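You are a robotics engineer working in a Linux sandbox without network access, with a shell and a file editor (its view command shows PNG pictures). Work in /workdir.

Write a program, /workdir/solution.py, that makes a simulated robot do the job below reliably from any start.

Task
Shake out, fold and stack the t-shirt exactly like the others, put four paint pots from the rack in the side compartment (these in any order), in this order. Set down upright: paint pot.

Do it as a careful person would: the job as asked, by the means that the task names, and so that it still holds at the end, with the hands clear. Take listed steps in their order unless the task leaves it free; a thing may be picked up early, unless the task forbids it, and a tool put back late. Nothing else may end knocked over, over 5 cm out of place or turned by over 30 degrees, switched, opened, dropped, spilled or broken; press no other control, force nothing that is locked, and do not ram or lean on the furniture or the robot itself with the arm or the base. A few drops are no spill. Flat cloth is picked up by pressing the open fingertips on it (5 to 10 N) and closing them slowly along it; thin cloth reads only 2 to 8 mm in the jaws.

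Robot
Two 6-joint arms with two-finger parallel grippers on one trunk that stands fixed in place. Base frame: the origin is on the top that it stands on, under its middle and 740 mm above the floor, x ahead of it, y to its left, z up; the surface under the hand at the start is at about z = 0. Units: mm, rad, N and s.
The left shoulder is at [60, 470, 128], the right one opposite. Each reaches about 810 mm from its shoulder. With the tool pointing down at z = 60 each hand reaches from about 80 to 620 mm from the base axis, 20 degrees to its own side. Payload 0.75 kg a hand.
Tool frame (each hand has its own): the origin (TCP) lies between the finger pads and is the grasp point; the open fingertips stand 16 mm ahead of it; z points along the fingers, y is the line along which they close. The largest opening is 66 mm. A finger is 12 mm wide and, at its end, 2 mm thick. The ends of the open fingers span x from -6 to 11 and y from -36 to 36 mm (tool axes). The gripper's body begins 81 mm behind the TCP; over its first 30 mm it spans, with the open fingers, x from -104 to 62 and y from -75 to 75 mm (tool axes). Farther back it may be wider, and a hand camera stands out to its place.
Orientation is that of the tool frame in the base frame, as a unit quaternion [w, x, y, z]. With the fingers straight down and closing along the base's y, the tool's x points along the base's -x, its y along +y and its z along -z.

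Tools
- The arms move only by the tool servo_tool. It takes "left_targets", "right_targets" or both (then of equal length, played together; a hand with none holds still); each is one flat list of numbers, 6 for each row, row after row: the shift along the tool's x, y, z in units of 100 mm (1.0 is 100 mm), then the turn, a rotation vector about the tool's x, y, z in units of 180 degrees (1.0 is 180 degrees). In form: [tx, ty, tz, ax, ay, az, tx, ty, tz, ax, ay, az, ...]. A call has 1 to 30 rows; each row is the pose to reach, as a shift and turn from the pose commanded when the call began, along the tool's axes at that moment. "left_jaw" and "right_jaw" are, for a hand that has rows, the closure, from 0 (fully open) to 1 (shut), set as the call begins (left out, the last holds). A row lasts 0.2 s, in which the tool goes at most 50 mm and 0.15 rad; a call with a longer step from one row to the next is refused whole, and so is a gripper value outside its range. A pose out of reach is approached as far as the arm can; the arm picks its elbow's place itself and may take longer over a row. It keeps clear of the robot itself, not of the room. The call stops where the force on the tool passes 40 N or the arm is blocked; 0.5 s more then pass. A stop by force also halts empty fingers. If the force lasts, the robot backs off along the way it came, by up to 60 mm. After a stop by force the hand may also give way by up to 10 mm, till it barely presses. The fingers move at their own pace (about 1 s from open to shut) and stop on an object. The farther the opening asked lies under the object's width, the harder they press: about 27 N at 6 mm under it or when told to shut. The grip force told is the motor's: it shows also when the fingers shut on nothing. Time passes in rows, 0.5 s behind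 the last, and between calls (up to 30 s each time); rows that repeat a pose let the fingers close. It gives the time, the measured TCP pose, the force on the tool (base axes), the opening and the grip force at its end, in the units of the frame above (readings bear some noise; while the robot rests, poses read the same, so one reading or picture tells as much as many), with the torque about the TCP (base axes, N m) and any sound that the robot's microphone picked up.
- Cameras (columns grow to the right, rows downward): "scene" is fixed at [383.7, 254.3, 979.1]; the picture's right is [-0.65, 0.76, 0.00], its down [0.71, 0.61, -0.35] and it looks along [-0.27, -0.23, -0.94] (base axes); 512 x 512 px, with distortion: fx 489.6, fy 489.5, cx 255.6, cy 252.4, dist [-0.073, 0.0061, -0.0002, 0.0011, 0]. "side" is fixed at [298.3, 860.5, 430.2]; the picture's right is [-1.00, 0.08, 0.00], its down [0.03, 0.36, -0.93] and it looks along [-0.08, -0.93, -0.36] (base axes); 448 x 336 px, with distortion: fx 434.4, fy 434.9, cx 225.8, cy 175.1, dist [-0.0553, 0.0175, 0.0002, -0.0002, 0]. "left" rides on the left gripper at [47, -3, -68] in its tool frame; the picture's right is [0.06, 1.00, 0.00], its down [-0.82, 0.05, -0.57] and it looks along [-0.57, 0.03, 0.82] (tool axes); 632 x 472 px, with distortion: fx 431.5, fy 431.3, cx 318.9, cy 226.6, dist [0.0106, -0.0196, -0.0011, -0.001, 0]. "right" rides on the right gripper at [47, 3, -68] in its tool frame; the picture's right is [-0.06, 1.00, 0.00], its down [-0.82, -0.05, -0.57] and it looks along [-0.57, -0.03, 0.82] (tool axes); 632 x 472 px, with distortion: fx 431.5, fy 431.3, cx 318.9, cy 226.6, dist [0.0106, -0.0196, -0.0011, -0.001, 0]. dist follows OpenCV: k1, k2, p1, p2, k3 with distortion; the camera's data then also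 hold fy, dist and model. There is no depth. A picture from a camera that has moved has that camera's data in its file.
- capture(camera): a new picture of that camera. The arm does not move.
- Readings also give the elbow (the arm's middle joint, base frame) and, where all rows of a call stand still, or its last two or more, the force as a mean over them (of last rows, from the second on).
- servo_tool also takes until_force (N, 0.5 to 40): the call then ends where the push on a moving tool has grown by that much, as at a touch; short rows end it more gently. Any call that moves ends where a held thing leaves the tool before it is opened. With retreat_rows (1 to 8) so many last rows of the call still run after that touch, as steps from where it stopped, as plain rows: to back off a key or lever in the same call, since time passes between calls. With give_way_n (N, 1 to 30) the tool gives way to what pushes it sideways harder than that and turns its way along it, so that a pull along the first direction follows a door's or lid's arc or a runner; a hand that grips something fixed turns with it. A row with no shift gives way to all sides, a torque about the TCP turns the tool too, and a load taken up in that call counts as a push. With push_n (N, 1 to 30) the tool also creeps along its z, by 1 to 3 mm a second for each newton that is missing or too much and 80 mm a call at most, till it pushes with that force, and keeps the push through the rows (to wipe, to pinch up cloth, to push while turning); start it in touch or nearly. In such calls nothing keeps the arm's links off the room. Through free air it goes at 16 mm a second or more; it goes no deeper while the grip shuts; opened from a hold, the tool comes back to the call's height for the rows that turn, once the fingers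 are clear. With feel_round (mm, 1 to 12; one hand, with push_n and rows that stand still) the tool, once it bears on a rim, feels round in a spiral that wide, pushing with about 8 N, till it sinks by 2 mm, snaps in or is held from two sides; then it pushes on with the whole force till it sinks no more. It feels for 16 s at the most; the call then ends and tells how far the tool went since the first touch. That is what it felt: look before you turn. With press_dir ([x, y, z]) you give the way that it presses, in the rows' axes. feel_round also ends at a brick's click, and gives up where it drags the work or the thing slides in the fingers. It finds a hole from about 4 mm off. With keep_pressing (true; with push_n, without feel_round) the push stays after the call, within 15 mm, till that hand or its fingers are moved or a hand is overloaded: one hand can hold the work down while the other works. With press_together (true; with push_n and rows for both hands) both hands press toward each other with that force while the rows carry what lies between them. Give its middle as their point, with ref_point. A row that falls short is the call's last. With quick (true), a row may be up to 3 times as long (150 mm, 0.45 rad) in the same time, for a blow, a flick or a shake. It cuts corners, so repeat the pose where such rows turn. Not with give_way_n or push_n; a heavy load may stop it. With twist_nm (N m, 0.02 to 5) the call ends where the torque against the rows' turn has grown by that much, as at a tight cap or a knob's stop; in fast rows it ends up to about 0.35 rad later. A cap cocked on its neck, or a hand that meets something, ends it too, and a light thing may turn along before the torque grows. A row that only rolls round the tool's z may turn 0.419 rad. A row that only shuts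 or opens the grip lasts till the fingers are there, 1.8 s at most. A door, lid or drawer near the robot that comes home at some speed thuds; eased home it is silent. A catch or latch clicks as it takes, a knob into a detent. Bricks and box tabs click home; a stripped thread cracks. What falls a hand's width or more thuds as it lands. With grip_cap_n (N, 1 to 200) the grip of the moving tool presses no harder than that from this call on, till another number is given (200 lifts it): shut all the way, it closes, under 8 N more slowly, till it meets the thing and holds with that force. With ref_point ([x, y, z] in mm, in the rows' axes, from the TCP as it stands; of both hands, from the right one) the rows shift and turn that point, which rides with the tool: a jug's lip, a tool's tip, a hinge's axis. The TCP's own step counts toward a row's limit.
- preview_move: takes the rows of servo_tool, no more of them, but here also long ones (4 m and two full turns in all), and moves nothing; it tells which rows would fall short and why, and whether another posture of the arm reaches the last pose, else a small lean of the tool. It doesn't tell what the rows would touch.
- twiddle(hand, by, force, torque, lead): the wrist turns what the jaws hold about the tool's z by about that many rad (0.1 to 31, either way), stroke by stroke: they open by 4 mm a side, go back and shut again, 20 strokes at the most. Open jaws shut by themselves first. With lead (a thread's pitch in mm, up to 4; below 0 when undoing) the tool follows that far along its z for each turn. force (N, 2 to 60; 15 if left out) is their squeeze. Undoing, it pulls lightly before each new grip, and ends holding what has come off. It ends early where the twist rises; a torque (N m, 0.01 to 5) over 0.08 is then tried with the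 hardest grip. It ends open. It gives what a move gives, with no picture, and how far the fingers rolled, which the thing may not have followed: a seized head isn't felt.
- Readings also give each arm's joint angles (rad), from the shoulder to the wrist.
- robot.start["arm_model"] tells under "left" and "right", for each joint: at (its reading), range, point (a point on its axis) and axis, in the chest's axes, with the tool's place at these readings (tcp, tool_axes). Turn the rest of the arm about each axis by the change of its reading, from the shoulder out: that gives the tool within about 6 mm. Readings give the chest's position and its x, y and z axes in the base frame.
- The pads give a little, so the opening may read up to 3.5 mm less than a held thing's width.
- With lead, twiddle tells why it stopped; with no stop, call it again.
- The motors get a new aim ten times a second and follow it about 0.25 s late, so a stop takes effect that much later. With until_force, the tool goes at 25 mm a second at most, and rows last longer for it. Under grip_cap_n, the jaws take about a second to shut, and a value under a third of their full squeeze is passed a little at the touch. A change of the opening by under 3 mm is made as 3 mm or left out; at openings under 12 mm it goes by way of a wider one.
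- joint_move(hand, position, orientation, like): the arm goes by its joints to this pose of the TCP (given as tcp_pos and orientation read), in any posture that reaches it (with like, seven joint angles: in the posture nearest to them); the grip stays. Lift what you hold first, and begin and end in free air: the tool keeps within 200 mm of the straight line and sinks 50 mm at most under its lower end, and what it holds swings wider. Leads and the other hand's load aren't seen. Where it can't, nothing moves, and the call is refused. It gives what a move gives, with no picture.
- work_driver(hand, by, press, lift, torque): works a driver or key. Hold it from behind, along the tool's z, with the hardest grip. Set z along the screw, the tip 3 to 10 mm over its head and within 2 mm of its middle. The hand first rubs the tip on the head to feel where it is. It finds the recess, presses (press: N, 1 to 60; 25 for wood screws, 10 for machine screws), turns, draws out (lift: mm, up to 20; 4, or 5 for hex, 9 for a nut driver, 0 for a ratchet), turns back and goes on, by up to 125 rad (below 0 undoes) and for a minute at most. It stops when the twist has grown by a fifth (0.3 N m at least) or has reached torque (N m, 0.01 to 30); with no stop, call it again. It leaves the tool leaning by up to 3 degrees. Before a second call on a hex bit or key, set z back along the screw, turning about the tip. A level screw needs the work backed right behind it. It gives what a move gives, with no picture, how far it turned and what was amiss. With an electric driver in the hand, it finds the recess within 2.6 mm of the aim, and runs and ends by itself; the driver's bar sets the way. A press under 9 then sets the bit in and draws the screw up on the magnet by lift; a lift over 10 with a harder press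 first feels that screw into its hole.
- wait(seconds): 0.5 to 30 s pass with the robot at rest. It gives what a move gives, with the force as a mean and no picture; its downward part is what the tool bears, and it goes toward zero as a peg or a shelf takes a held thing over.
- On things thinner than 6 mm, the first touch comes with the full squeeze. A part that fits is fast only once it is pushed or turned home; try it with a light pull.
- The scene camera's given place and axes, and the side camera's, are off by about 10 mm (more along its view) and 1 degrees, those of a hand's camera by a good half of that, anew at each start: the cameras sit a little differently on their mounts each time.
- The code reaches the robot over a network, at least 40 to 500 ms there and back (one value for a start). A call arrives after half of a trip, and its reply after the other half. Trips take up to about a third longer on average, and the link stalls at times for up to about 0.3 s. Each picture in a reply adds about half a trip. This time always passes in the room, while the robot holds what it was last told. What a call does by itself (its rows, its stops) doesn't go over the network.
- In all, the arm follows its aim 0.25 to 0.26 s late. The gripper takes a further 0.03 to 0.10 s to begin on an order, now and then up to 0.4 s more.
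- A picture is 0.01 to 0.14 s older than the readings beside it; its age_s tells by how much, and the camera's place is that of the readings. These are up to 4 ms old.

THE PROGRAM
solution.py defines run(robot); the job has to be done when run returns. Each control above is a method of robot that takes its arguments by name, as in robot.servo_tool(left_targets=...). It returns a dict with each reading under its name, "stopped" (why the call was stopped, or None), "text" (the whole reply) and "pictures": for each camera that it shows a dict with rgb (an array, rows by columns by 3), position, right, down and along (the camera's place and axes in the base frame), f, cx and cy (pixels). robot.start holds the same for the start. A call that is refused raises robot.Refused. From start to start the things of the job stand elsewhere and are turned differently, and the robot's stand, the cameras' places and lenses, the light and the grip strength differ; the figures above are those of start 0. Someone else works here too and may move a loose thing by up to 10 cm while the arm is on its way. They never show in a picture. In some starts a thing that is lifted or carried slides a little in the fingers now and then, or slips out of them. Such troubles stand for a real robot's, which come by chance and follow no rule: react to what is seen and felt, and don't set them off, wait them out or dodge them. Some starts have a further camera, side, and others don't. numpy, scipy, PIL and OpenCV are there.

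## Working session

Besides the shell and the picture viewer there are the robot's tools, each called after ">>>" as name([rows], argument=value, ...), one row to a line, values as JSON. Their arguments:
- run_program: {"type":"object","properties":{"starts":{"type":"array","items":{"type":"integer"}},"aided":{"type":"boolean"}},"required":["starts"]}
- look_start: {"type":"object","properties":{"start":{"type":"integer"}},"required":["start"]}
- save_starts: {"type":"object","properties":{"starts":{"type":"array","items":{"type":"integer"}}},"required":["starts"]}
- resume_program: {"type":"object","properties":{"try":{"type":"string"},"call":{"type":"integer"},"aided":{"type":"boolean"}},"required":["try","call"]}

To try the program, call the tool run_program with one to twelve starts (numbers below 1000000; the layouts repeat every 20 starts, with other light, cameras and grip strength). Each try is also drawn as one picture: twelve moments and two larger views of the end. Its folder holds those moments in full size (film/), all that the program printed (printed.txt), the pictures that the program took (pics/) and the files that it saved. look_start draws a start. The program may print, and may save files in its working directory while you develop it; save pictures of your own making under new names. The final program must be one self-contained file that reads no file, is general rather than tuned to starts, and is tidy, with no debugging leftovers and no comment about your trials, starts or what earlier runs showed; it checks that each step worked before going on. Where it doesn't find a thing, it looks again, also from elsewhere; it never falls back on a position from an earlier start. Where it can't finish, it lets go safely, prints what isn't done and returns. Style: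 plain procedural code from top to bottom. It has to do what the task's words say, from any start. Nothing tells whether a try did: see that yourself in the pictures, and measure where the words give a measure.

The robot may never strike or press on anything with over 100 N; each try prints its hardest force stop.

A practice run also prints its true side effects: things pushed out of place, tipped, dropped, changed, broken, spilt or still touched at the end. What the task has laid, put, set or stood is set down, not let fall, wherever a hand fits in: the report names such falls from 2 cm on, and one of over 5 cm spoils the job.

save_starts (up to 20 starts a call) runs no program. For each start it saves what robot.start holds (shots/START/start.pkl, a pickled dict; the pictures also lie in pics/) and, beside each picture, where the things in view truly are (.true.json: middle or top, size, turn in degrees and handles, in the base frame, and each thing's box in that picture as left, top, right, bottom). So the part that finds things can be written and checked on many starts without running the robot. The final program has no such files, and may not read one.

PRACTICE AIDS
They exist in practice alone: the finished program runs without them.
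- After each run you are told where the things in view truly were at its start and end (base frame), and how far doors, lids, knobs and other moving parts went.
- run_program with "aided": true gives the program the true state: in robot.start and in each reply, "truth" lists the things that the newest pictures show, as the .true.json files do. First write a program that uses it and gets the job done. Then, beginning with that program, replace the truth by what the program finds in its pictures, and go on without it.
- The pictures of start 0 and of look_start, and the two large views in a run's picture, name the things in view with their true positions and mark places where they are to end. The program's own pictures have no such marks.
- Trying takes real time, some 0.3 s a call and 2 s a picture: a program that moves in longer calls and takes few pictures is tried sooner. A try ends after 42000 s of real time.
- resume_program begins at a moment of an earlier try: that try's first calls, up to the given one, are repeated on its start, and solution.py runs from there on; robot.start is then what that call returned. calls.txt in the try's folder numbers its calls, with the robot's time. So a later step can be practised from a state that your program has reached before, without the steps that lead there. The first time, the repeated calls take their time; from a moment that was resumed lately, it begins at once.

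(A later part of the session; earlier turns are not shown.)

```bash
cd /workdir; cat parts/g_spread.py
```

```text
# ---------------------------------------------------------------- shaking out

WHOLE_SIDES = {"open": (-1, 1), "by sleeve +1": (-1,), "by sleeve -1": (1,)}
BEYOND_EDGE = np.array([3000.0, 300])
# The right hand's x, y, z, with the hold line's heading and slope, while the shirt is laid by one side.
SIDE_LAY = [(505, 0, 515, 60, 0), (418, 125, 410, 58, 10), (237, 190, 265, 66, 12), (75, 245, 36, 62, 0)]


def by_side(mask, frame, side):
    """Pinches for this side's sleeve in the right hand and its hem in the left; None if they cannot reach."""
    sleeve = reachable_spot("right", mask, corner_spot(mask, frame, SLEEVE * [side, 1], [side, -0.3]), 60)
    hem = reachable_spot("left", mask, corner_spot(mask, frame, HEM * [side, 1], [side, 1]))
    if sleeve is None or hem is None:
        return None
    return {"right": aimed("right", sleeve), "left": aimed("left", hem, heading(hem - sleeve))}


def shoulder_spot(hand, mask, frame, side):
    """A place just inside a sleeve's upper edge, near the shoulder, where the hand can pinch; None if there is none."""
    for inset in (15, 30):
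        for across in side * np.array([195, 210, 180, 225, 165]):
            top, bottom = extent(mask, frame, 1, [across])[0]
            spot = placed(frame, [across - 6 * side, top + inset])
            if 15 < top < min(110, bottom - 2 * inset) and can_pinch(hand, spot):
                return spot
    return None


def by_shoulders(mask, frame, side):
    """Pinches for this side's shoulder in the right hand and the other one in the left; None if they cannot reach."""
    spots = {"right": shoulder_spot("right", mask, frame, side), "left": shoulder_spot("left", mask, frame, -side)}
    if any(spot is None for spot in spots.values()):
        return None
    return {hand: aimed(hand, spot) for hand, spot in spots.items()}


def loose_tip(mask, last_hold):
    """The tip to lift next: the one farthest from the last hold, else the one that sticks out most."""
    edge = mask & ~ndimage.binary_erosion(mask)
    if last_hold is None:
        return GRID[edge][np.argmin(ndimage.gaussian_filter(mask * 1.0, 30 / CELL)[edge])]
    return GRID[edge][np.argmax(np.linalg.norm(GRID[edge] - last_hold, axis=1))]


def stretch_and_shake(station, widest):
    """Lifts the shirt with both hands to a station, pulls it taut and shakes it; returns the hands' distance."""
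    (x, y), (angle, span, _) = state["goal"]["right"][:2], hold_line()
    lift = [(max(x, 90), y, 200, angle, span - 10)]
    if angle > 110:
        lift = [(x, y, 170, angle, min(span, 400)), (x - 20, y, 330, angle, 320), (420, 90, 400, 95, 320)]
    carry(*lift, (*station, min(span, widest - 15)))
    pulls = []
    while hold_line()[1] < widest and (len(pulls) < 2 or pulls[-1] < pulls[0] + 4):
        carry((*station, hold_line()[1] + 20))
        pulls.append(-force("left")[:2] @ toward(station[3]))
    log('   stretch', round(span), round(hold_line()[1]), np.array(pulls))  # DBG
    span = hold_line()[1] - 15
    carry((*station, span))
    shake(*HANDS)
    return span


def take_back():
    """Lifts the shirt off the pile and trails it over the table."""
    pinch({"left": aimed("left", placed(pile_frame(), [-55, -70]))}, height=PILE_TOP + 15)
    recover()


def draw_out(mask, last_hold, both_hands):
    """Shakes the shirt by one tip and trails it over the table; with both hands, takes its far end too.

    Returns the place from which the next tip should be farthest."""
    spot = reachable_spot("left", mask, inside_tip(mask, loose_tip(mask, last_hold), 14), 500) if mask.any() else None
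    if spot is None:
        return take_back()
    pinch({"left": aimed("left", spot)})
    go({"left": [(*spot, 200), (260, 230, 450), HANG["left"]]})
    shake("left", depth=100)
    go({"left": TRAIL["left"]})
    check_held("left")
    strip = cloth_on_table()
    end = inside_tip(strip, loose_tip(strip, tcp("left")[:2]), 16) if both_hands and strip.any() else None
    if end is not None: log('   far end', end, round(np.linalg.norm(end - tcp('left')[:2])), round(radius('right', end)))  # DBG
    if end is None or not can_pinch("right", end):
        let_go("left")
        return tcp("left")[:2]
    pinch({"right": aimed("right", end)})
    span = stretch_and_shake((150, 75, 420, 84), 525)
    carry((150, 75, 380, 84, span), (504, state["wall"] + 42, 42, 95, span), step=42)
    let_go(*HANDS)
    return BEYOND_EDGE


def lay_by_shoulders():
    """Lifts the shirt by both shoulders, shakes it and lays it down with its hem toward the robot."""
    y = state["wall"] + 45
    span = stretch_and_shake((165, y + 65, 495, 79), 410)
    carry((140, y + 68, 415, 79, span), (502, y, 45, 80, span), step=42)
    let_go(*HANDS)


def lay_by_side():
    """Lifts the shirt by a sleeve and the hem below it, shakes it and draws it flat across the table."""
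    (x, y), (angle, span, _) = state["goal"]["right"][:2], hold_line()
    log('   side hold', round(angle), round(span))  # DBG
    taut = min(span, 362)
    carry((x, y, 150, angle, span), (300, 105, 535, 80, taut))
    shake(*HANDS)
    shift = np.clip(state["wall"] - 45, -12, 10)
    path = [(x, y + shift, z, angle, taut, slope) for x, y, z, angle, slope in SIDE_LAY]
    carry(path[0])
    carry(*path[1:], step=42)
    let_go(*HANDS)


# The shapes that each move can leave, with their headings from the neck toward the hem.
OUTCOMES = {draw_out: {"open": 180, "by sleeve +1": 45, "by sleeve -1": 325},
            lay_by_side: {"open": 75}, lay_by_shoulders: {"open": 175}}


def next_move(mask, name, frame, face_up, last_move):
    """The move that brings a known shape on, and its pinches; None twice if the hands can reach none.

    The shirt keeps its face up if the right hand takes side -1, and is turned over if it takes side +1."""
    right_side = -1 if face_up else 1
    options = [(lay_by_side, side) for side in sorted(WHOLE_SIDES[name], key=lambda side: side != right_side)]
    shoulders = [(lay_by_shoulders, right_side), (lay_by_shoulders, -right_side)]
    if last_move is not lay_by_shoulders and name != "by sleeve -1":
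        options.insert(0, shoulders[0])
    for move, side in options + shoulders:
        pinches = (by_side if move is lay_by_side else by_shoulders)(mask, frame, side)
        if pinches:
            log('   move', move.__name__, side, {h: np.int32(p).tolist() for h, p in pinches.items()})  # DBG
            return move, pinches
    return None, None


def spread_shirt():
    """Works the shirt until it lies open and face up; returns its silhouette, its print and the frame at its waist."""
    last_move, last_hold, lays = draw_out, None, 0
    while state["reading"]["clock"] < TIME_ALLOWED:
        try:
            mask, known, printed = survey()
            waist = waist_frame(mask, printed)
            if waist is not None:
                log('ROUND ready', waist, 'area', area(mask), 'print', area(printed))  # DBG
                return mask, printed, waist
            name, frame = recognise(mask, known, OUTCOMES[last_move]) if lays < 5 else (None, None)
            log('ROUND', name, frame, 'area', area(mask), 'print', area(printed))  # DBG
            move, pinches = next_move(mask, name, frame, area(printed) > 500, last_move) if name else (None, None)
            if move:
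                lays += 1
                pinch(pinches)
                last_move, last_hold = move, None
                move()
            else:
                last_move, lays = draw_out, 0
                last_hold = draw_out(mask, last_hold, both_hands=area(mask) > 40000)
        except Setback as setback:
            log('SETBACK', setback)  # DBG
            recover()
            last_hold = None
    raise Setback("the shirt would not lie open")
```

```bash
cd /workdir; cat parts/h_fold.py parts/z_run.py; cat o_exp.py
```

```text
# ---------------------------------------------------------------- folding and stacking

# From the print's tips to the neck, and from the neck to a good fold.
PRINT_TO_NECK, UPPER_HALF = 117, 233
# Where the left and the right hand pass while stacking: in from the pile's near edge, and above the pile.
STACK_PATH = [((-90, 400), (-90, 400)), ((-3, 327), (57, 355)), ((181, 164), (248, 208)),
              ((90, 112), (113, 135)), ((27, 50), (29, 55)), ((29, 28), (29, 28))]


def fold_in_half(mask, printed, frame):
    """Lifts the shirt by the middle of both sides and draws it down again with its lower half underneath."""
    # A print that is partly covered or rumpled lies lower than it would on a flat shirt.
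    line = state["fold_line"] + np.interp(area(printed), [8000, 10000], [-10, 0])
    places = np.arange(20, 110, 15)
    sides = np.array([line, 1]) @ np.polyfit(places, extent(mask, frame, 0, places), 1)
    right, left = placed(frame, np.c_[sides + [16, -16], [line, line]])
    log('  F hold', frame, right, left, round(radius('right', right)), [round(line, 1)])  # DBG
    pinch({"right": aimed("right", right, frame[2] + 90), "left": aimed("left", left, frame[2] + 90)})
    angle, span, _ = hold_line()
    carry((*right, 150, angle, span - 8), (450, 115, 330, 84, span + 4), step=36)
    span += 4
    shake(*HANDS, depth=45)
    carry((612, 58, 270, 86, span), (612, 58, 185, 86, span), step=36)
    carry((555, 115, 175, 86, span), (400, 128, 90, 85, span), (205, 138, 32, 84, span), step=36)
    let_go(*HANDS, width=34)


def measure_half():
    """The halved shirt's silhouette, the frame at the middle of its fold and the neck's distance from it.

    A shirt that is folded unevenly is opened again."""
    mask, _, printed = survey()
    if area(printed) < 7000:
        raise Setback("the shirt was not folded in half")
    frame = squared(mask, np.r_[GRID[mask].mean(0), 174])
    neck = PRINT_TO_NECK - np.percentile(local(frame, GRID[printed])[:, 1], 0.5)
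    length = -extent(mask, frame, 1, np.arange(-150, 151, 25))[:, 0]
    width = np.diff(extent(mask, frame, 0, [-20])[0])[0]
    log('HALF', frame, round(neck), area(printed), round(width), np.int32(length[::2]))  # DBG
    if abs(width - 350) < 30 and abs(neck - UPPER_HALF) < 13 and length.max() < 258:
        return mask, frame, neck
    state["fold_line"] += np.clip((UPPER_HALF - neck) / 2, -8, 8)
    pinches = by_shoulders(mask, np.r_[placed(frame, [0, -neck]), frame[2]], -1)
    if pinches:
        pinch(pinches)
        lay_by_shoulders()
    raise Setback("the fold was uneven")


def stack_shirt(mask, frame, neck):
    """Lifts the halved shirt by one fold line and lays it on the pile to and fro, which turns both sides under."""
    pile, along = pile_frame(), toward(frame[2])
    top, bottom = extent(mask, frame, 1, [-101])[0, 0], extent(mask, frame, 1, [-86])[0, 1]
    # The hem ends beyond the shoulder or short of it; the left hand has to gather both.
    gather = np.clip(max(7 - top - neck, 2 * (neck - UPPER_HALF)) + 24, 30, 50)
    width = min(66, gather + 20)
    left, right = placed(frame, [[-101, top + width / 2 - 5], [-86, bottom - 21]])
    pinch({"right": (*right, azimuth("right", right) - 162), "left": (*left, frame[2] - 270)},
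          sweep=(width, (gather + 5 - width / 2) * along))
    angle, span, _ = hold_line()
    span += 8
    log('  P hold', round(top), round(gather), opening('left'), opening('right'), right, left, round(span), round(np.linalg.norm(tcp('left') - tcp('right'))))  # DBG
    carry((*right, 150, angle, span - 12), (260, 150, 400, angle + 20, span), (330, 40, 450, 80, span), step=36)
    shake(*HANDS, depth=50)
    lay_on_pile(pile, span)


def over_pile(pile, span, left, right):
    """The station at which each hand is at its place of STACK_PATH."""
    aside, rise = np.subtract(right, left)
    length = np.sqrt(span ** 2 - aside ** 2 - rise ** 2)
    return (*placed(pile, [right[0] - PILE_HALF[0], length / 2 + 11]), PILE_TOP + right[1],
            pile[2] + 180 - heading([length, aside]), span, np.degrees(np.arcsin(rise / span)))


def lay_on_pile(pile, span):
    stations = [over_pile(pile, span, *places) for places in STACK_PATH]
    for part in (stations[:1], stations[1:2], stations[2:3], stations[3:]):
        carry(*part, step=30)
    let_go(*HANDS, width=30)


# ---------------------------------------------------------------- the job

def prepare(robot):
    """Parks the arms and calibrates the scene camera."""
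    state["robot"] = robot
    state["reading"].update(robot.start)
    for hand in HANDS:
        adopt_reading(hand)
    for hand in HANDS:
        jump(hand, PARK[hand])
    state["scene_fix"] = calibrate_scene(call("capture", camera="scene")["pictures"]["scene"])
    np.save('fix.npy', state["scene_fix"])  # DBG


def run(robot):
    prepare(robot)
class TimeUp(Exception): pass
_survey = survey
def survey():
    if state['reading']['clock'] > CAP: raise TimeUp
    return _survey()
CAP = 410
H = STACK_PATH[:3]
VARIANTS = {
 'A': STACK_PATH,
 'B': H + [((110, 85), (130, 100)), ((15, 36), (15, 40)), ((13, 28), (13, 28))],
 'C': H + [((150, 70), (180, 85)), ((5, 28), (5, 30))],
 'D': H + [((90, 112), (113, 135)), ((5, 50), (5, 55)), ((0, 28), (0, 28))],
 'E': [H[0], ((17, 327), (77, 355)), ((201, 164), (268, 208)), ((155, 75), (185, 90)), ((5, 28), (5, 30))],
 'F': H + [((150, 70), (180, 85)), ((-20, 30), (-20, 32)), ((12, 26), (12, 26))],
}
def lay_on_pile(pile, span):
    names = list(VARIANTS); k = dbg.startno() % len(names); names = names[k:] + names[:k]
    for name in names:
        stations = [over_pile(pile, span, *places) for places in VARIANTS[name]]
        first = stations[:1] if name == names[0] else [over_pile(pile, span, (0, 200), (0, 200)), stations[0]]
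        carry(*first, step=30 if name == names[0] else 44)
        for part in (stations[1:2], stations[2:3], stations[3:]):
            carry(*part, step=30)
        log('VARIANT', name); look('scene')
    let_go(*HANDS, width=30)
def inspect(tag):
    pile = pile_frame()
    park(); log(tag); look('scene')
    go({'right': [(*placed(pile, [-5, 0]), 400, pile[2] - 90, -33)], 'left': [(*placed(pile, [-290, 0]), 130, -90, 25)]}); look('right'); look('left'); park()
def pat():
    pile = pile_frame()
    for spots in (((-80, -75), (-80, 90)), ((-80, 0),)):
        for a in spots:
            spot = placed(pile, a); place = np.r_[spot, PILE_TOP + 26]
            go({'right': [(*spot, 170, pile[2] + 90), place + [0, 0, 70], place + [0, 0, 40]]}, {'right': 25})
            press({'right': place}); log('PAT', a, tcp('right'))
            go({'right': [place + [0, 0, 90]]})
def run(robot):
    prepare(robot)
    try:
        while True:
            try:
                fold_in_half(*spread_shirt())
                stack_shirt(*measure_half())
                inspect('STACKED')
                pat()
                inspect('STACKED patted')
                break
            except Setback as setback:
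                log('SETBACK', setback)
                recover()
    except TimeUp:
        log('TIMEUP')
```

```bash
cd /workdir; cat parts/i_pots.py; cat dbg.py; cat sm.sh
```

```text
# ---------------------------------------------------------------- the pots

COMPARTMENT, COMPARTMENT_HALF = np.array([-127.0, 0]), np.array([42.0, 144])
SLOTS = (46, -4, -54, -104, 100)
OUTLOOKS = ((170, -40, 300, 90, 0), (380, 10, 300, 60, 0))
BOX_FLOOR, GRASP_DEPTH, CARRY_HEIGHT = 4.0, 14.0, 108.0


def in_compartment(box, spot):
    return np.all(np.abs(local(box, spot) - COMPARTMENT) < COMPARTMENT_HALF - 8)


def hand_view():
    """The right hand's picture, with the camera placed by the wide open fingers that it sees."""
    camera = look("right")
    if "hand_shift" not in state:
        shift = calibrate_hand(camera, tcp("right"), tool_axes("right"))
        log('   hand', state.get('hand_fix'))  # DBG
        if shift is None:
            return camera
        state["hand_shift"] = shift
    return corrected(camera, np.r_[tool_axes("right") @ state["hand_shift"], 0, 0, 0])


def settle(place, step=25):
    """Moves the right hand's TCP to a place by its readings, which trail the command."""
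    go({"right": [state["goal"]["right"][:3] + place - tcp("right")]}, step=step)


def pick_pot(colour, spot, others):
    """Centres the right hand on a pot's lid by its camera and grips the pot."""
    def clearance(yaw):
        fingers = spot + np.outer([-42, 42], toward(yaw + 90))
        return min([40.0] + [np.linalg.norm(fingers - other, axis=1).min() for other in others])

    yaw = max((90, 45, 0, 135), key=clearance)
    go({"right": [(*spot, 190, yaw), (*spot, 94, yaw)]}, jaws={"right": 66})
    lid = measure_lid(hand_view(), colour, np.r_[spot, POT_HEIGHT + 5])
    log('   lid', colour, state.get('lid_fit'))  # DBG
    if lid is None:
        raise Setback(f"the {colour} pot is not where it was")
    settle(lid + [0, 0, 26])
    for depth in (GRASP_DEPTH, GRASP_DEPTH, GRASP_DEPTH, None):
        lid = measure_lid(hand_view(), colour, lid)
        if lid is None:
            raise Setback(f"the {colour} pot is not where it was")
        miss = lid - [0, 0, GRASP_DEPTH] - tcp("right")
        log('   lid', state.get('lid_fit'), 'miss', miss)  # DBG
        if depth is None or np.all(np.abs(miss) < [3, 3, 6]):
            break
        settle(lid - [0, 0, GRASP_DEPTH])
    grip({"right": 0}, grip_cap_n=18)
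    if not 25 < opening("right") < 38:
        raise Setback(f"the {colour} pot was not gripped")
    return POT_HEIGHT - (lid[2] - tcp("right")[2])


def place_pot(box, slot, height):
    """Carries the held pot, whose foot is this far below the TCP, round the pile to a slot and sets it down."""
    spot, entry = placed(box, [[COMPARTMENT[0], slot], [COMPARTMENT[0], -185]])
    x, y, z = state["goal"]["right"][:3]
    clear = np.array([x, y]) + 4 * toward(azimuth("right", (x, y)))
    go({"right": [(*clear, z + 20), (*clear, CARRY_HEIGHT), (*entry, CARRY_HEIGHT, 45), (*spot, CARRY_HEIGHT, box[2]),
                  (*spot, BOX_RIM + height + 8)]})
    if opening("right") < 25:
        raise Setback("the pot slipped from the fingers")
    score, across = rim_score(hand_view()), axes(box[2])[0]
    shift = max(range(-20, 21), key=lambda shift: score(box + np.r_[shift * across, 0]))
    log('   walls', shift, round(score(box + np.r_[shift * across, 0]), 3))  # DBG
    place = np.r_[spot + shift * across, BOX_FLOOR + height]
    settle(place + [0, 0, 20])
    press({"right": place}, least=4)
    grip({"right": 48})
    go({"right": [(*state["goal"]["right"][:2], 150)]})


def survey_pots(pile):
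    """Where each pot stands; those that the scene camera misses are sought with the hand's camera."""
    park()
    scene = look("scene")
    pots = {colour: find_pot(scene, colour, pile) for colour in HUES}
    for outlook in OUTLOOKS:
        if any(spot is None for spot in pots.values()):
            go({"right": [outlook]})
            camera = look("right")
            pots = {colour: find_pot(camera, colour, pile) if spot is None else spot for colour, spot in pots.items()}
    log('POTS', pots)  # DBG
    return {colour: spot for colour, spot in pots.items() if spot is not None}


def move_pots(box, pile):
    """Puts the pots in the side compartment; returns the colours of those that are not there."""
    filled_slots = {}
    for _ in range(10):
        pots = survey_pots(pile)
        stowed = {colour: local(box, spot)[1] for colour, spot in pots.items() if in_compartment(box, spot)}
        waiting = [colour for colour in pots if colour not in stowed]
        taken = [*stowed.values(), *(slot for colour, slot in filled_slots.items() if colour not in pots)]
        free = [slot for slot in SLOTS if all(abs(slot - other) > 34 for other in taken)]
        if not waiting or not free:
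            break
        colour = max(waiting, key=lambda colour: pots[colour][1])
        try:
            place_pot(box, free[0], pick_pot(colour, pots[colour], [pots[other] for other in pots if other != colour]))
            filled_slots[colour] = free[0]
        except Setback as setback:
            log('SETBACK', setback)  # DBG
            grip({"right": 60})
            go({"right": [(*state["goal"]["right"][:2], 190)]})
    return [colour for colour in HUES if colour not in stowed]


"""development logging only"""
import numpy as np, json, os, time, pickle
np.set_printoptions(precision=1,suppress=True,linewidth=200,legacy='1.25')
_LOG=open('log.txt','a'); N=[0]; T=[time.time()]
def log(*a): _LOG.write(' '.join(str(np.round(x,2)) if isinstance(x,float) else str(x) for x in a)+'\n'); _LOG.flush()
def startno(): return int(os.getcwd().split('start')[-1].split('_')[0])
def runno(): return int(os.path.basename(os.getcwd()).split('_')[0])
def called(state,name,arguments,r):
    N[0]+=1; dt=time.time()-T[0]; T[0]=time.time()
    if name=='capture':
        c=arguments['camera']; t=[x for x in r.get('truth') or [] if 'own_corners' in x]
        log(f'#{N[0]} cap',c,*[f"TRUE {np.int32(x['own_corners']).tolist()} {np.int32(x['neck']).tolist()} {x['lies_open']} {x['top_z']}" for x in t])
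        with open('truth.jsonl','a') as f: f.write(json.dumps([c,r.get('truth'),N[0]])+'\n')
        return
    s=f"#{N[0]}[{dt:.0f}s] {name[:5]} t={r['clock']:.1f} {(r['stopped'] or '')[:90]}"
    for h in('left','right'):
        p=np.array(r[h+'_tcp_pos']); s+=f" | {h[0]} {np.round(p).astype(int)} e={np.round(p-state['goal'][h][:3]).astype(int)} F={np.int32(r[h+'_contact_force'])} w={r[h+'_gripper_width']}"
    log(s)
    with open('text.txt','a') as f: f.write(f'#{N[0]} '+r['text']+'\n')
def first_scene(robot):
    if robot.start['clock']==0: return robot.start['pictures']['scene']
    import glob,data; return data.get(sorted(glob.glob(f'/workdir/runs/*_start{startno()}/pics/000_scene.png'))[0][:-4])
r=$1; shift
for s in "$@"; do echo "== $s"; grep -E "ROUND|move |SETBACK|HALF|STACKED|P hold|TIMEUP|CHECK|RECOVER" runs/${r}_start$s/log.txt | sed -e 's/ROUND None None area/?/; s/by sleeve +1/C/; s/by sleeve -1/B/; s/ROUND //; s/\.0 print/ p/; s/ *move lay_by_/>/; s/ {.*//; s/\[[-0-9. ]*\] area//' | cut -c1-${C:-150} | tr '\n' '|' | sed 's/|HALF/\nHALF/g; s/|SETBACK/\nSETBACK/g'; echo; done
```

```bash
cd /workdir; for s in 66 67 59 62; do echo == $s; grep -n -A32 'HALF' runs/035_start$s/log.txt | cut -c1-220 | head -60; done
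```

```text
== 66
248:HALF [199.2 302.1 173. ] 233 10752.0 359 [240 243 244 244 246 246 244]
249-#176[6s] servo t=382.8  | l [402 175  50] e=[-1  2  9] F=[0 0 2] w=61.0 | r [207 200  51] e=[-1 -4 10] F=[ -2 -13   0] w=37.4
250-#177 cap scene TRUE [[463, 432, 4], [412, 129, 2], [288, 65, 1], [364, 479, 1]] [427, 282, 6] 0.53 25.0
251-   changed 0.0
252-#178[6s] servo t=384.6  | l [404 174  17] e=[1 3 8] F=[1 0 5] w=61.0 | r [207 204  20] e=[-1 -3 16] F=[0 1 8] w=37.6
253-   press ('right', [-0.4, 0.6, 0.8], 8.3) ('left', [1.2, 0.7, -2.4], 2.1)
254-#179[18s] servo t=385.7  | l [404 174  16] e=[ 1  3 12] F=[0 0 9] w=60.8 | r [208 204  20] e=[-1 -2 16] F=[0 2 7] w=37.4
255-   press ('right', [-0.3, 1.1, 0.7], 7.3) ('left', [1.3, 0.9, -3.3], 7.0)
256-#180[30s] servo t=387.1  | l [389 172  17] e=[ 1 -1 13] F=[ 1 -3 12] w=12.5 | r [208 204  20] e=[-1 -2 16] F=[0 0 8] w=37.4
257-#181[38s] servo t=388.6  | l [389 172  17] e=[ 1 -1 13] F=[ 4 -3 11] w=7.2 | r [209 206  18] e=[ 1 -1 14] F=[ 2 10  5] w=0.0
258-   MISSED {'right': 0.0}
259-#182[35s] servo t=390.2  | l [389 172  17] e=[ 1 -1 13] F=[ 3 -3 11] w=7.2 | r [218 205  20] e=[10 -1 16] F=[2 2 3] w=37.1
260-#183[26s] servo t=391.4  | l [389 172  17] e=[ 1 -1 13] F=[ 4 -4 12] w=7.2 | r [212 201  90] e=[ 4 -2 -9] F=[ 5 19  0] w=44.2
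261-#184[27s] servo t=392.6  | l [389 172  17] e=[ 1 -1 13] F=[ 3 -2 12] w=7.2 | r [210 198  47] e=[ 3 -5  6] F=[ -4 -20   0] w=44.2
262-#185[25s] servo t=393.8  | l [389 172  17] e=[ 1 -1 13] F=[ 2 -2 10] w=7.0 | r [209 204  21] e=[ 4 -4 13] F=[1 1 8] w=44.2
263-   press ('right', [1.0, 1.2, 1.6], 8.2)
264-#186[36s] servo t=395.4  | l [389 172  17] e=[ 1 -1 13] F=[ 2 -2 10] w=7.2 | r [202 206  15] e=[-4 -3  8] F=[ 2 10  5] w=0.0
265-   MISSED {'right': 0.0}
266-#187[28s] servo t=396.8  | l [389 172  17] e=[ 1 -1 13] F=[ 2 -3 12] w=7.2 | r [218 205  20] e=[13 -3 12] F=[1 1 3] w=37.0
267-#188[25s] servo t=398.0  | l [389 172  17] e=[ 1 -1 13] F=[ 2 -2 11] w=7.2 | r [208 201  89] e=[  0  -2 -10] F=[ 2 16 -2] w=44.2
268-#189[23s] servo t=399.3  | l [389 172  17] e=[ 1 -1 13] F=[ 1 -2 10] w=7.2 | r [207 201  53] e=[ 0 -2 12] F=[0 2 3] w=44.2
269-#190[26s] servo t=400.5  | l [389 172  17] e=[ 1 -1 13] F=[ 1 -1 10] w=7.0 | r [207 201  21] e=[-1 -4 19] F=[ -5 -23   9] w=44.2
270-   press ('right', [-0.6, -1.7, 1.7], 5.8)
271-#191[31s] servo t=402.1  | l [389 172  17] e=[ 1 -1 13] F=[ 2 -1 10] w=7.0 | r [197 204  16] e=[-11  -2  14] F=[ -2 -13   7] w=0.0
272-   MISSED {'right': 0.0}
273-#192[34s] servo t=403.7  | l [389 172  17] e=[ 1 -1 13] F=[ 2 -1 10] w=7.0 | r [214 203  20] e=[ 6 -2 18] F=[-1 -8  4] w=37.1
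274-#193[29s] servo t=405.1  | l [389 172  17] e=[ 1 -1 13] F=[ 1 -2 10] w=7.0 | r [210 199  86] e=[  2  -4 -13] F=[ 0  5 -3] w=44.3
275-#194[23s] servo t=406.3  | l [389 172  17] e=[ 1 -1 13] F=[ 1 -1 10] w=7.0 | r [210 200  53] e=[ 2 -3 12] F=[1 2 3] w=44.3
276-SETBACK the fingers did not catch the cloth
277-#195[29s] servo t=407.9  | l [390 173  16] e=[ 2  0 13] F=[0 1 8] w=49.4 | r [210 200  52] e=[ 2 -3 11] F=[1 4 3] w=44.3
278-#196[21s] servo t=409.2  | l [385 176 106] e=[-3  4 -8] F=[ 0  0 -4] w=49.9 | r [209 200  51] e=[ 2 -3 10] F=[1 2 3] w=44.3
279-#197[10s] servo t=412.5  | l [400 660 341] e=[0 0 1] F=[-10  -6  -9] w=49.9 | r [209 200  50] e=[ 1 -3  9] F=[0 1 2] w=44.3
280-#198[1s] joint t=413.5  | l [400 660 342] e=[0 0 2] F=[-8 -6 -8] w=49.9 | r [209 200  50] e=[ 1 -3  9] F=[0 0 3] w=44.3
== 67
184:HALF [193.2 291.2 173.6] 237 10472.0 351 [236 235 244 235 246 229 229]
185-#131[6s] servo t=286.9  | l [396 168  49] e=[0 3 8] F=[1 0 2] w=51.2 | r [204 190  53] e=[ 1 -3 12] F=[0 1 3] w=38.0
186-#132 cap scene TRUE [[438, 436, 5], [408, 98, 2], [289, 83, 1], [344, 467, 1]] [427, 260, 8] 0.51 32.0
187-   changed 0.0
188-#133[5s] servo t=288.6  | l [396 165  19] e=[ 1  4 10] F=[1 0 9] w=51.2 | r [206 193  15] e=[ 4 -4 12] F=[ 0 -5  7] w=38.0
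189-   press ('right', [2.6, -0.3, -4.3], 4.3) ('left', [0.5, 0.5, 0.1], 6.2)
190-#134[14s] servo t=289.6  | l [396 165  19] e=[ 1  4 10] F=[2 0 8] w=51.2 | r [206 193  15] e=[ 4 -3 18] F=[ -3 -21   7] w=38.0
191-   press ('right', [2.6, -0.1, -4.4], 4.9) ('left', [0.4, 0.6, -0.1], 5.4)
192-#135[13s] servo t=290.6  | l [396 165  19] e=[ 1  4 12] F=[ 0  1 10] w=51.2 | r [206 193  15] e=[ 4 -3 23] F=[ -2 -16  11] w=38.0
193-   press ('right', [2.7, 0.1, -4.3], 8.7) ('left', [0.6, 0.4, -0.2], 7.8)
194-#136[26s] servo t=292.4  | l [385 161  19] e=[ 0 -1 12] F=[0 0 9] w=4.4 | r [206 193  15] e=[ 4 -3 23] F=[ -3 -15  10] w=38.0
195-#137[23s] servo t=293.8  | l [385 161  19] e=[ 1 -1 12] F=[ 2 -4  9] w=3.6 | r [204 196  13] e=[ 3  0 21] F=[ 0 -3  7] w=1.6
196-   MISSED {'right': 1.6, 'left': 3.6}
197-#138[27s] servo t=295.6  | l [388 162  19] e=[ 3  0 12] F=[ 3 -2  9] w=50.4 | r [216 197  15] e=[14  0 22] F=[ 5 12  6] w=37.6
198-#139[18s] servo t=297.1  | l [391 167  91] e=[-5  2 -8] F=[ 0 -1 -5] w=57.6 | r [202 190  86] e=[  0  -3 -13] F=[ 0  4 -5] w=43.6
199-#140[1s] servo t=298.3  | l [394 164  49] e=[-2  0  8] F=[ 1 -1  3] w=57.6 | r [204 190  51] e=[ 1 -3 10] F=[-1 -4  1] w=43.6
200-#141[5s] servo t=299.6  | l [395 164  19] e=[-2 -1 10] F=[ 0 -1  8] w=57.6 | r [204 193  16] e=[ 2 -3 12] F=[0 0 4] w=43.6
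201-   press ('right', [1.2, -0.2, -3.5], 2.2) ('left', [-0.8, -0.9, -0.1], 4.9)
202-#142[16s] servo t=300.6  | l [395 163  19] e=[-2 -1 12] F=[ 0 -3 11] w=58.0 | r [204 193  15] e=[ 2 -3 20] F=[ -3 -21   7] w=43.6
203-   press ('right', [1.2, 0.0, -4.0], 6.0) ('left', [-0.6, -1.0, -0.4], 7.9)
204-#143[24s] servo t=302.0  | l [387 163  19] e=[ 0 -3 13] F=[ 2 -3 10] w=4.0 | r [204 193  15] e=[ 2 -3 20] F=[ -3 -20   8] w=43.6
205-#144[26s] servo t=303.6  | l [387 163  19] e=[ 0 -3 13] F=[ 2 -2  9] w=4.0 | r [189 195  11] e=[-13  -2  16] F=[ -6 -19   6] w=0.0
206-   MISSED {'right': 0.0, 'left': 4.0}
207-#145[24s] servo t=305.2  | l [391 166  19] e=[ 4  0 13] F=[ 4 -2  9] w=50.8 | r [208 195  15] e=[ 5 -1 19] F=[ 0 -8  4] w=37.6
208-#146[18s] servo t=306.6  | l [390 166  92] e=[-6  2 -7] F=[ 0  0 -4] w=57.6 | r [203 190  92] e=[ 0 -3 -8] F=[ 5 21  0] w=43.6
209-#147[2s] servo t=307.8  | l [393 164  49] e=[-2 -1  8] F=[ 0 -1  3] w=57.6 | r [203 188  50] e=[ 0 -5  9] F=[ -1 -12   1] w=43.6
210-#148[6s] servo t=309.0  | l [395 164  19] e=[-3 -1 10] F=[ 0 -1  8] w=58.0 | r [204 193  16] e=[ 2 -5 10] F=[ 0 -7  1] w=43.6
211-   press ('right', [1.5, 0.3, -3.8], 0.6) ('left', [-0.7, -0.4, 0.2], 5.4)
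212-#149[17s] servo t=310.0  | l [395 164  19] e=[-3 -1 12] F=[ 0  0 11] w=58.0 | r [205 195  15] e=[ 2 -3 20] F=[ -4 -23   9] w=43.6
213-   press ('right', [1.7, 1.5, -4.1], 7.9) ('left', [-0.5, -0.5, -0.1], 8.6)
214-#150[22s] servo t=311.2  | l [388 164  19] e=[ 0 -2 12] F=[ 5 -5 10] w=4.0 | r [205 195  15] e=[ 2 -3 20] F=[ -4 -21   8] w=43.6
215-#151[26s] servo t=312.6  | l [388 164  19] e=[ 0 -2 12] F=[ 4 -4 10] w=4.0 | r [199 197  13] e=[-4 -1 17] F=[ -3 -18   6] w=0.0
216-   MISSED {'right': 0.0}
== 59
223:HALF [207.4 303.8 174.5] 228 10652.0 352 [191 251 252 251 247 245 241]
224-#159[6s] servo t=314.8  | l [420 181  50] e=[0 2 9] F=[1 0 3] w=65.7 | r [221 200  47] e=[ 2 -5  6] F=[ -3 -16   1] w=37.9
225-#160 cap scene TRUE [[462, 450, 2], [430, 174, 2], [314, 128, 1], [377, 471, 1]] [425, 281, 6] 0.51 30.0
226-   changed 0.0
227-#161[7s] servo t=316.0  | l [421 180  22] e=[ 1  3 14] F=[ 1  0 12] w=65.9 | r [222 206  22] e=[ 5 -4 15] F=[ -2 -12   5] w=37.9
228-   press ('right', [2.9, 1.5, 3.0], 4.0) ('left', [1.0, 0.7, 3.1], 9.0)
229-#162[12s] servo t=316.8  | l [421 180  22] e=[ 1  3 14] F=[ 0  0 12] w=65.9 | r [221 208  21] e=[ 5 -2 20] F=[ -2 -12   7] w=37.8
230-   press ('right', [2.3, 3.5, 2.4], 6.5) ('left', [0.9, 0.7, 3.0], 9.8)
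231-#163[29s] servo t=318.6  | l [402 180  21] e=[ 4  1 13] F=[ 5 -2 11] w=5.5 | r [221 208  21] e=[ 5 -1 20] F=[ -1 -11   8] w=37.7
232-#164[23s] servo t=320.0  | l [402 180  21] e=[ 4  1 13] F=[2 0 8] w=3.5 | r [215 210  18] e=[-1  1 17] F=[ 1 10  6] w=0.0
233-   MISSED {'right': 0.0, 'left': 3.5}
234-#165[18s] servo t=321.4  | l [404 180  23] e=[ 6  1 15] F=[ 5 -2 10] w=65.2 | r [227 209  21] e=[11 -1 20] F=[2 0 6] w=37.4
235-#166[13s] servo t=322.6  | l [415 180  91] e=[-5  1 -8] F=[ 0 -1 -4] w=65.9 | r [220 201  89] e=[  1  -3 -10] F=[ 5 22  0] w=44.4
236-#167[1s] servo t=323.6  | l [417 178  50] e=[-3 -1  9] F=[ 0 -1  2] w=65.9 | r [219 200  50] e=[ 0 -5  9] F=[ -2 -11   1] w=44.4
237-#168[6s] servo t=324.6  | l [419 178  21] e=[-4 -2 14] F=[ 0 -1 11] w=65.9 | r [221 207  22] e=[ 3 -3 18] F=[0 0 6] w=44.4
238-   press ('right', [2.1, 2.0, 3.3], 5.2) ('left', [-1.3, -1.1, 2.4], 8.5)
239-#169[10s] servo t=325.3  | l [419 178  21] e=[-4 -2 14] F=[ 0 -1 11] w=65.9 | r [221 208  22] e=[ 3 -1 22] F=[0 0 7] w=44.2
240-   press ('right', [2.5, 3.6, 3.2], 6.3) ('left', [-1.4, -1.1, 2.4], 9.2)
241-#170[20s] servo t=326.7  | l [406 181  20] e=[ 4 -1 13] F=[ 7 -4  9] w=3.6 | r [221 208  22] e=[ 3 -1 22] F=[0 0 8] w=44.2
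242-#171[22s] servo t=328.1  | l [405 181  20] e=[ 4 -1 13] F=[ 7 -4  9] w=3.6 | r [214 210  19] e=[-4  0 19] F=[ -3 -11   5] w=2.0
243-   MISSED {'right': 2.0, 'left': 3.6}
244-#172[24s] servo t=329.7  | l [405 182  22] e=[ 4  0 14] F=[ 2 -1 10] w=65.4 | r [225 208  22] e=[ 6 -1 22] F=[ -1 -12   5] w=37.5
245-#173[15s] servo t=330.9  | l [414 180  92] e=[-6  1 -7] F=[ 0  0 -3] w=65.9 | r [220 200  83] e=[  2  -5 -16] F=[ 0  2 -5] w=44.5
246-#174[1s] servo t=331.9  | l [417 178  50] e=[-3 -1  9] F=[0 0 3] w=65.9 | r [221 201  52] e=[ 2 -4 11] F=[-1 -4  2] w=44.5
247-#175[6s] servo t=332.8  | l [420 178  22] e=[-3 -2 14] F=[ 2 -3 13] w=65.9 | r [221 206  22] e=[ 5 -3 19] F=[ -2 -16   5] w=44.4
248-   press ('right', [2.5, 1.3, 3.5], 3.2) ('left', [0.1, -1.4, 2.7], 9.9)
249-#176[12s] servo t=333.6  | l [420 178  22] e=[-3 -2 14] F=[ 2 -3 12] w=65.9 | r [222 209  22] e=[ 5  0 27] F=[ 0  0 10] w=44.2
250-   press ('right', [2.9, 4.0, 3.1], 7.8) ('left', [0.0, -1.4, 2.7], 8.8)
251-#177[23s] servo t=335.0  | l [407 181  21] e=[ 6 -1 13] F=[ 8 -6  9] w=2.1 | r [222 209  22] e=[ 5  0 27] F=[ 0  0 10] w=44.2
252-#178[23s] servo t=336.4  | l [407 181  21] e=[ 5 -1 13] F=[ 7 -5  8] w=2.1 | r [212 211  18] e=[-5  2 23] F=[ 0 -1  7] w=1.7
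253-  P hold -252 50 2.1 1.7 [220.5 216.1] [420.4 181.8] 195 197
254-#179[61s] servo t=341.4  | l [371 228 444] e=[ 8 -4 -6] F=[ 0  0 -6] w=2.1 | r [332  51 446] e=[ 2 11 -4] F=[ 5 11  6] w=1.1
255-#180[17s] servo t=343.1  | l [367 231 451] e=[ 3 -1  1] F=[ -7   6 -14] w=2.1 | r [329  45 454] e=[-1  5  4] F=[ -6 -13 -12] w=1.1
== 62
139:HALF [208.8 297.2 173.7] 234 10972.0 352 [227 229 240 232 237 234 234]
140-#99[6s] servo t=191.4  | l [405 174  49] e=[-1  3  8] F=[0 0 2] w=49.6 | r [217 195  52] e=[-2 -4 11] F=[0 0 3] w=37.6
141-#100 cap scene TRUE [[463, 451, 2], [414, 98, 10], [302, 96, 1], [378, 472, 2]] [438, 268, 8] 0.5 37.0
142-   changed 0.0
143-#101[9s] servo t=192.7  | l [407 172  19] e=[ 1  4 10] F=[0 0 6] w=49.8 | r [218 200  21] e=[-2 -2 18] F=[ -3 -16   6] w=37.5
144-   press ('right', [-0.7, 1.7, 2.1], 3.4) ('left', [1.2, 1.0, 0.3], 4.1)
145-#102[20s] servo t=193.8  | l [408 172  19] e=[ 1  3 13] F=[ 0  1 11] w=50.0 | r [218 203  21] e=[-2  1 25] F=[ -3 -14  10] w=37.4
146-   press ('right', [-0.5, 4.7, 2.0], 7.0) ('left', [1.9, 0.4, 0.0], 9.0)
147-#103[21s] servo t=194.8  | l [397 170  19] e=[ 1  0 13] F=[ 0 -1 11] w=18.6 | r [218 203  21] e=[-2  1 25] F=[ -3 -15   9] w=37.5
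148-#104[129s] servo t=200.5  | l [396 169  19] e=[ 0 -1 13] F=[ 0  0 11] w=7.2 | r [214 204  19] e=[-6  2 23] F=[-1 -1  8] w=3.2
149-  P hold -230 30 7.2 3.2 [220.4 209.4] [406.1 173.9] 188 186
150-#105[89s] servo t=205.7  | l [368 223 448] e=[ 6 -2 -2] F=[ 6 -3  6] w=4.7 | r [334  50 442] e=[ 4 10 -8] F=[ 0  1 -6] w=2.2
151-#106[24s] servo t=207.3  | l [365 224 451] e=[2 0 1] F=[ -7   6 -13] w=4.7 | r [330  43 455] e=[0 3 5] F=[ -7 -12 -12] w=2.2
152-#107[55s] servo t=211.0  | l [294   9 451] e=[12  5  6] F=[ 2  4 -1] w=4.8 | r [464  11 457] e=[-5  9 12] F=[-1  0  3] w=2.3
153-#108[29s] servo t=213.2  | l [296 -81 382] e=[ 9  2 10] F=[ 2 -3  4] w=4.7 | r [ 464 -136  394] e=[ 3  9 -6] F=[ 1  2 -1] w=2.2
154-#109[37s] servo t=215.6  | l [ 291 -264  214] e=[5 3 5] F=[-2 12  0] w=4.7 | r [ 458 -334  250] e=[ 2  3 -2] F=[12  4  5] w=2.2
155-#110[63s] servo t=218.4  | l [284 -88  71] e=[ 3  2 -2] F=[  9 -20   0] w=4.7 | r [462 -94  80] e=[-6 -1  5] F=[-14 -12  -1] w=2.2
156-VARIANT C
157-#111 cap scene TRUE [[303, -110, 47], [280, -135, 58], [349, -198, 62], [331, -147, 46]] [233, -168, 57] 0.23 102.0
158-#112[57s] servo t=221.7  | l [295   0 439] e=[14 -4 -6] F=[  8 -13  10] w=5.0 | r [469  13 440] e=[ 0 11 -5] F=[1 3 1] w=2.3
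159-#113[24s] servo t=223.5  | l [296 -80 380] e=[9 2 8] F=[-1  5 -2] w=4.7 | r [ 464 -138  396] e=[ 3  7 -4] F=[5 5 3] w=2.2
160-#114[35s] servo t=226.0  | l [ 292 -266  209] e=[5 1 0] F=[-5 20 -1] w=4.7 | r [ 458 -336  250] e=[ 3  0 -3] F=[12  5  4] w=2.2
161-#115[49s] servo t=228.9  | l [284 -82  84] e=[ 4  3 11] F=[-4 13 -1] w=4.7 | r [464 -89  79] e=[-4  0  6] F=[-12 -11  -1] w=2.2
162-VARIANT D
163-#116 cap scene TRUE [[312, -128, 48], [279, -128, 60], [354, -201, 65], [310, -145, 46]] [229, -158, 57] 0.24 102.0
164-#117[48s] servo t=232.0  | l [294   0 438] e=[13 -4 -7] F=[  8 -11   8] w=5.0 | r [469  13 440] e=[ 0 12 -4] F=[2 4 1] w=2.2
165-#118[25s] servo t=234.2  | l [ 296 -100  380] e=[10  3  8] F=[-3 13 -8] w=4.7 | r [ 463 -156  395] e=[ 3  9 -5] F=[4 4 1] w=2.1
166-#119[32s] servo t=236.6  | l [ 293 -286  207] e=[ 6  0 -2] F=[-9 19  0] w=4.6 | r [ 459 -353  249] e=[ 4  3 -4] F=[12  4  4] w=2.0
167-#120[52s] servo t=239.9  | l [284 -86  71] e=[ 4  4 -2] F=[  8 -17   0] w=4.7 | r [463 -96  80] e=[-5 -2  5] F=[-14 -12  -2] w=2.0
168-VARIANT E
169-#121 cap scene TRUE [[313, -141, 47], [284, -134, 55], [349, -211, 65], [317, -162, 46]] [233, -163, 44] 0.24 98.0
170-#122[39s] servo t=242.9  | l [296  -1 436] e=[14 -6 -9] F=[ 3  0 -4] w=5.0 | r [469  15 437] e=[ 0 13 -8] F=[-1  1  0] w=2.1
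171-#123[23s] servo t=244.9  | l [296 -82 379] e=[9 1 7] F=[-2  9 -5] w=4.7 | r [ 463 -138  396] e=[ 2  8 -4] F=[-4 -2 -7] w=2.0
```

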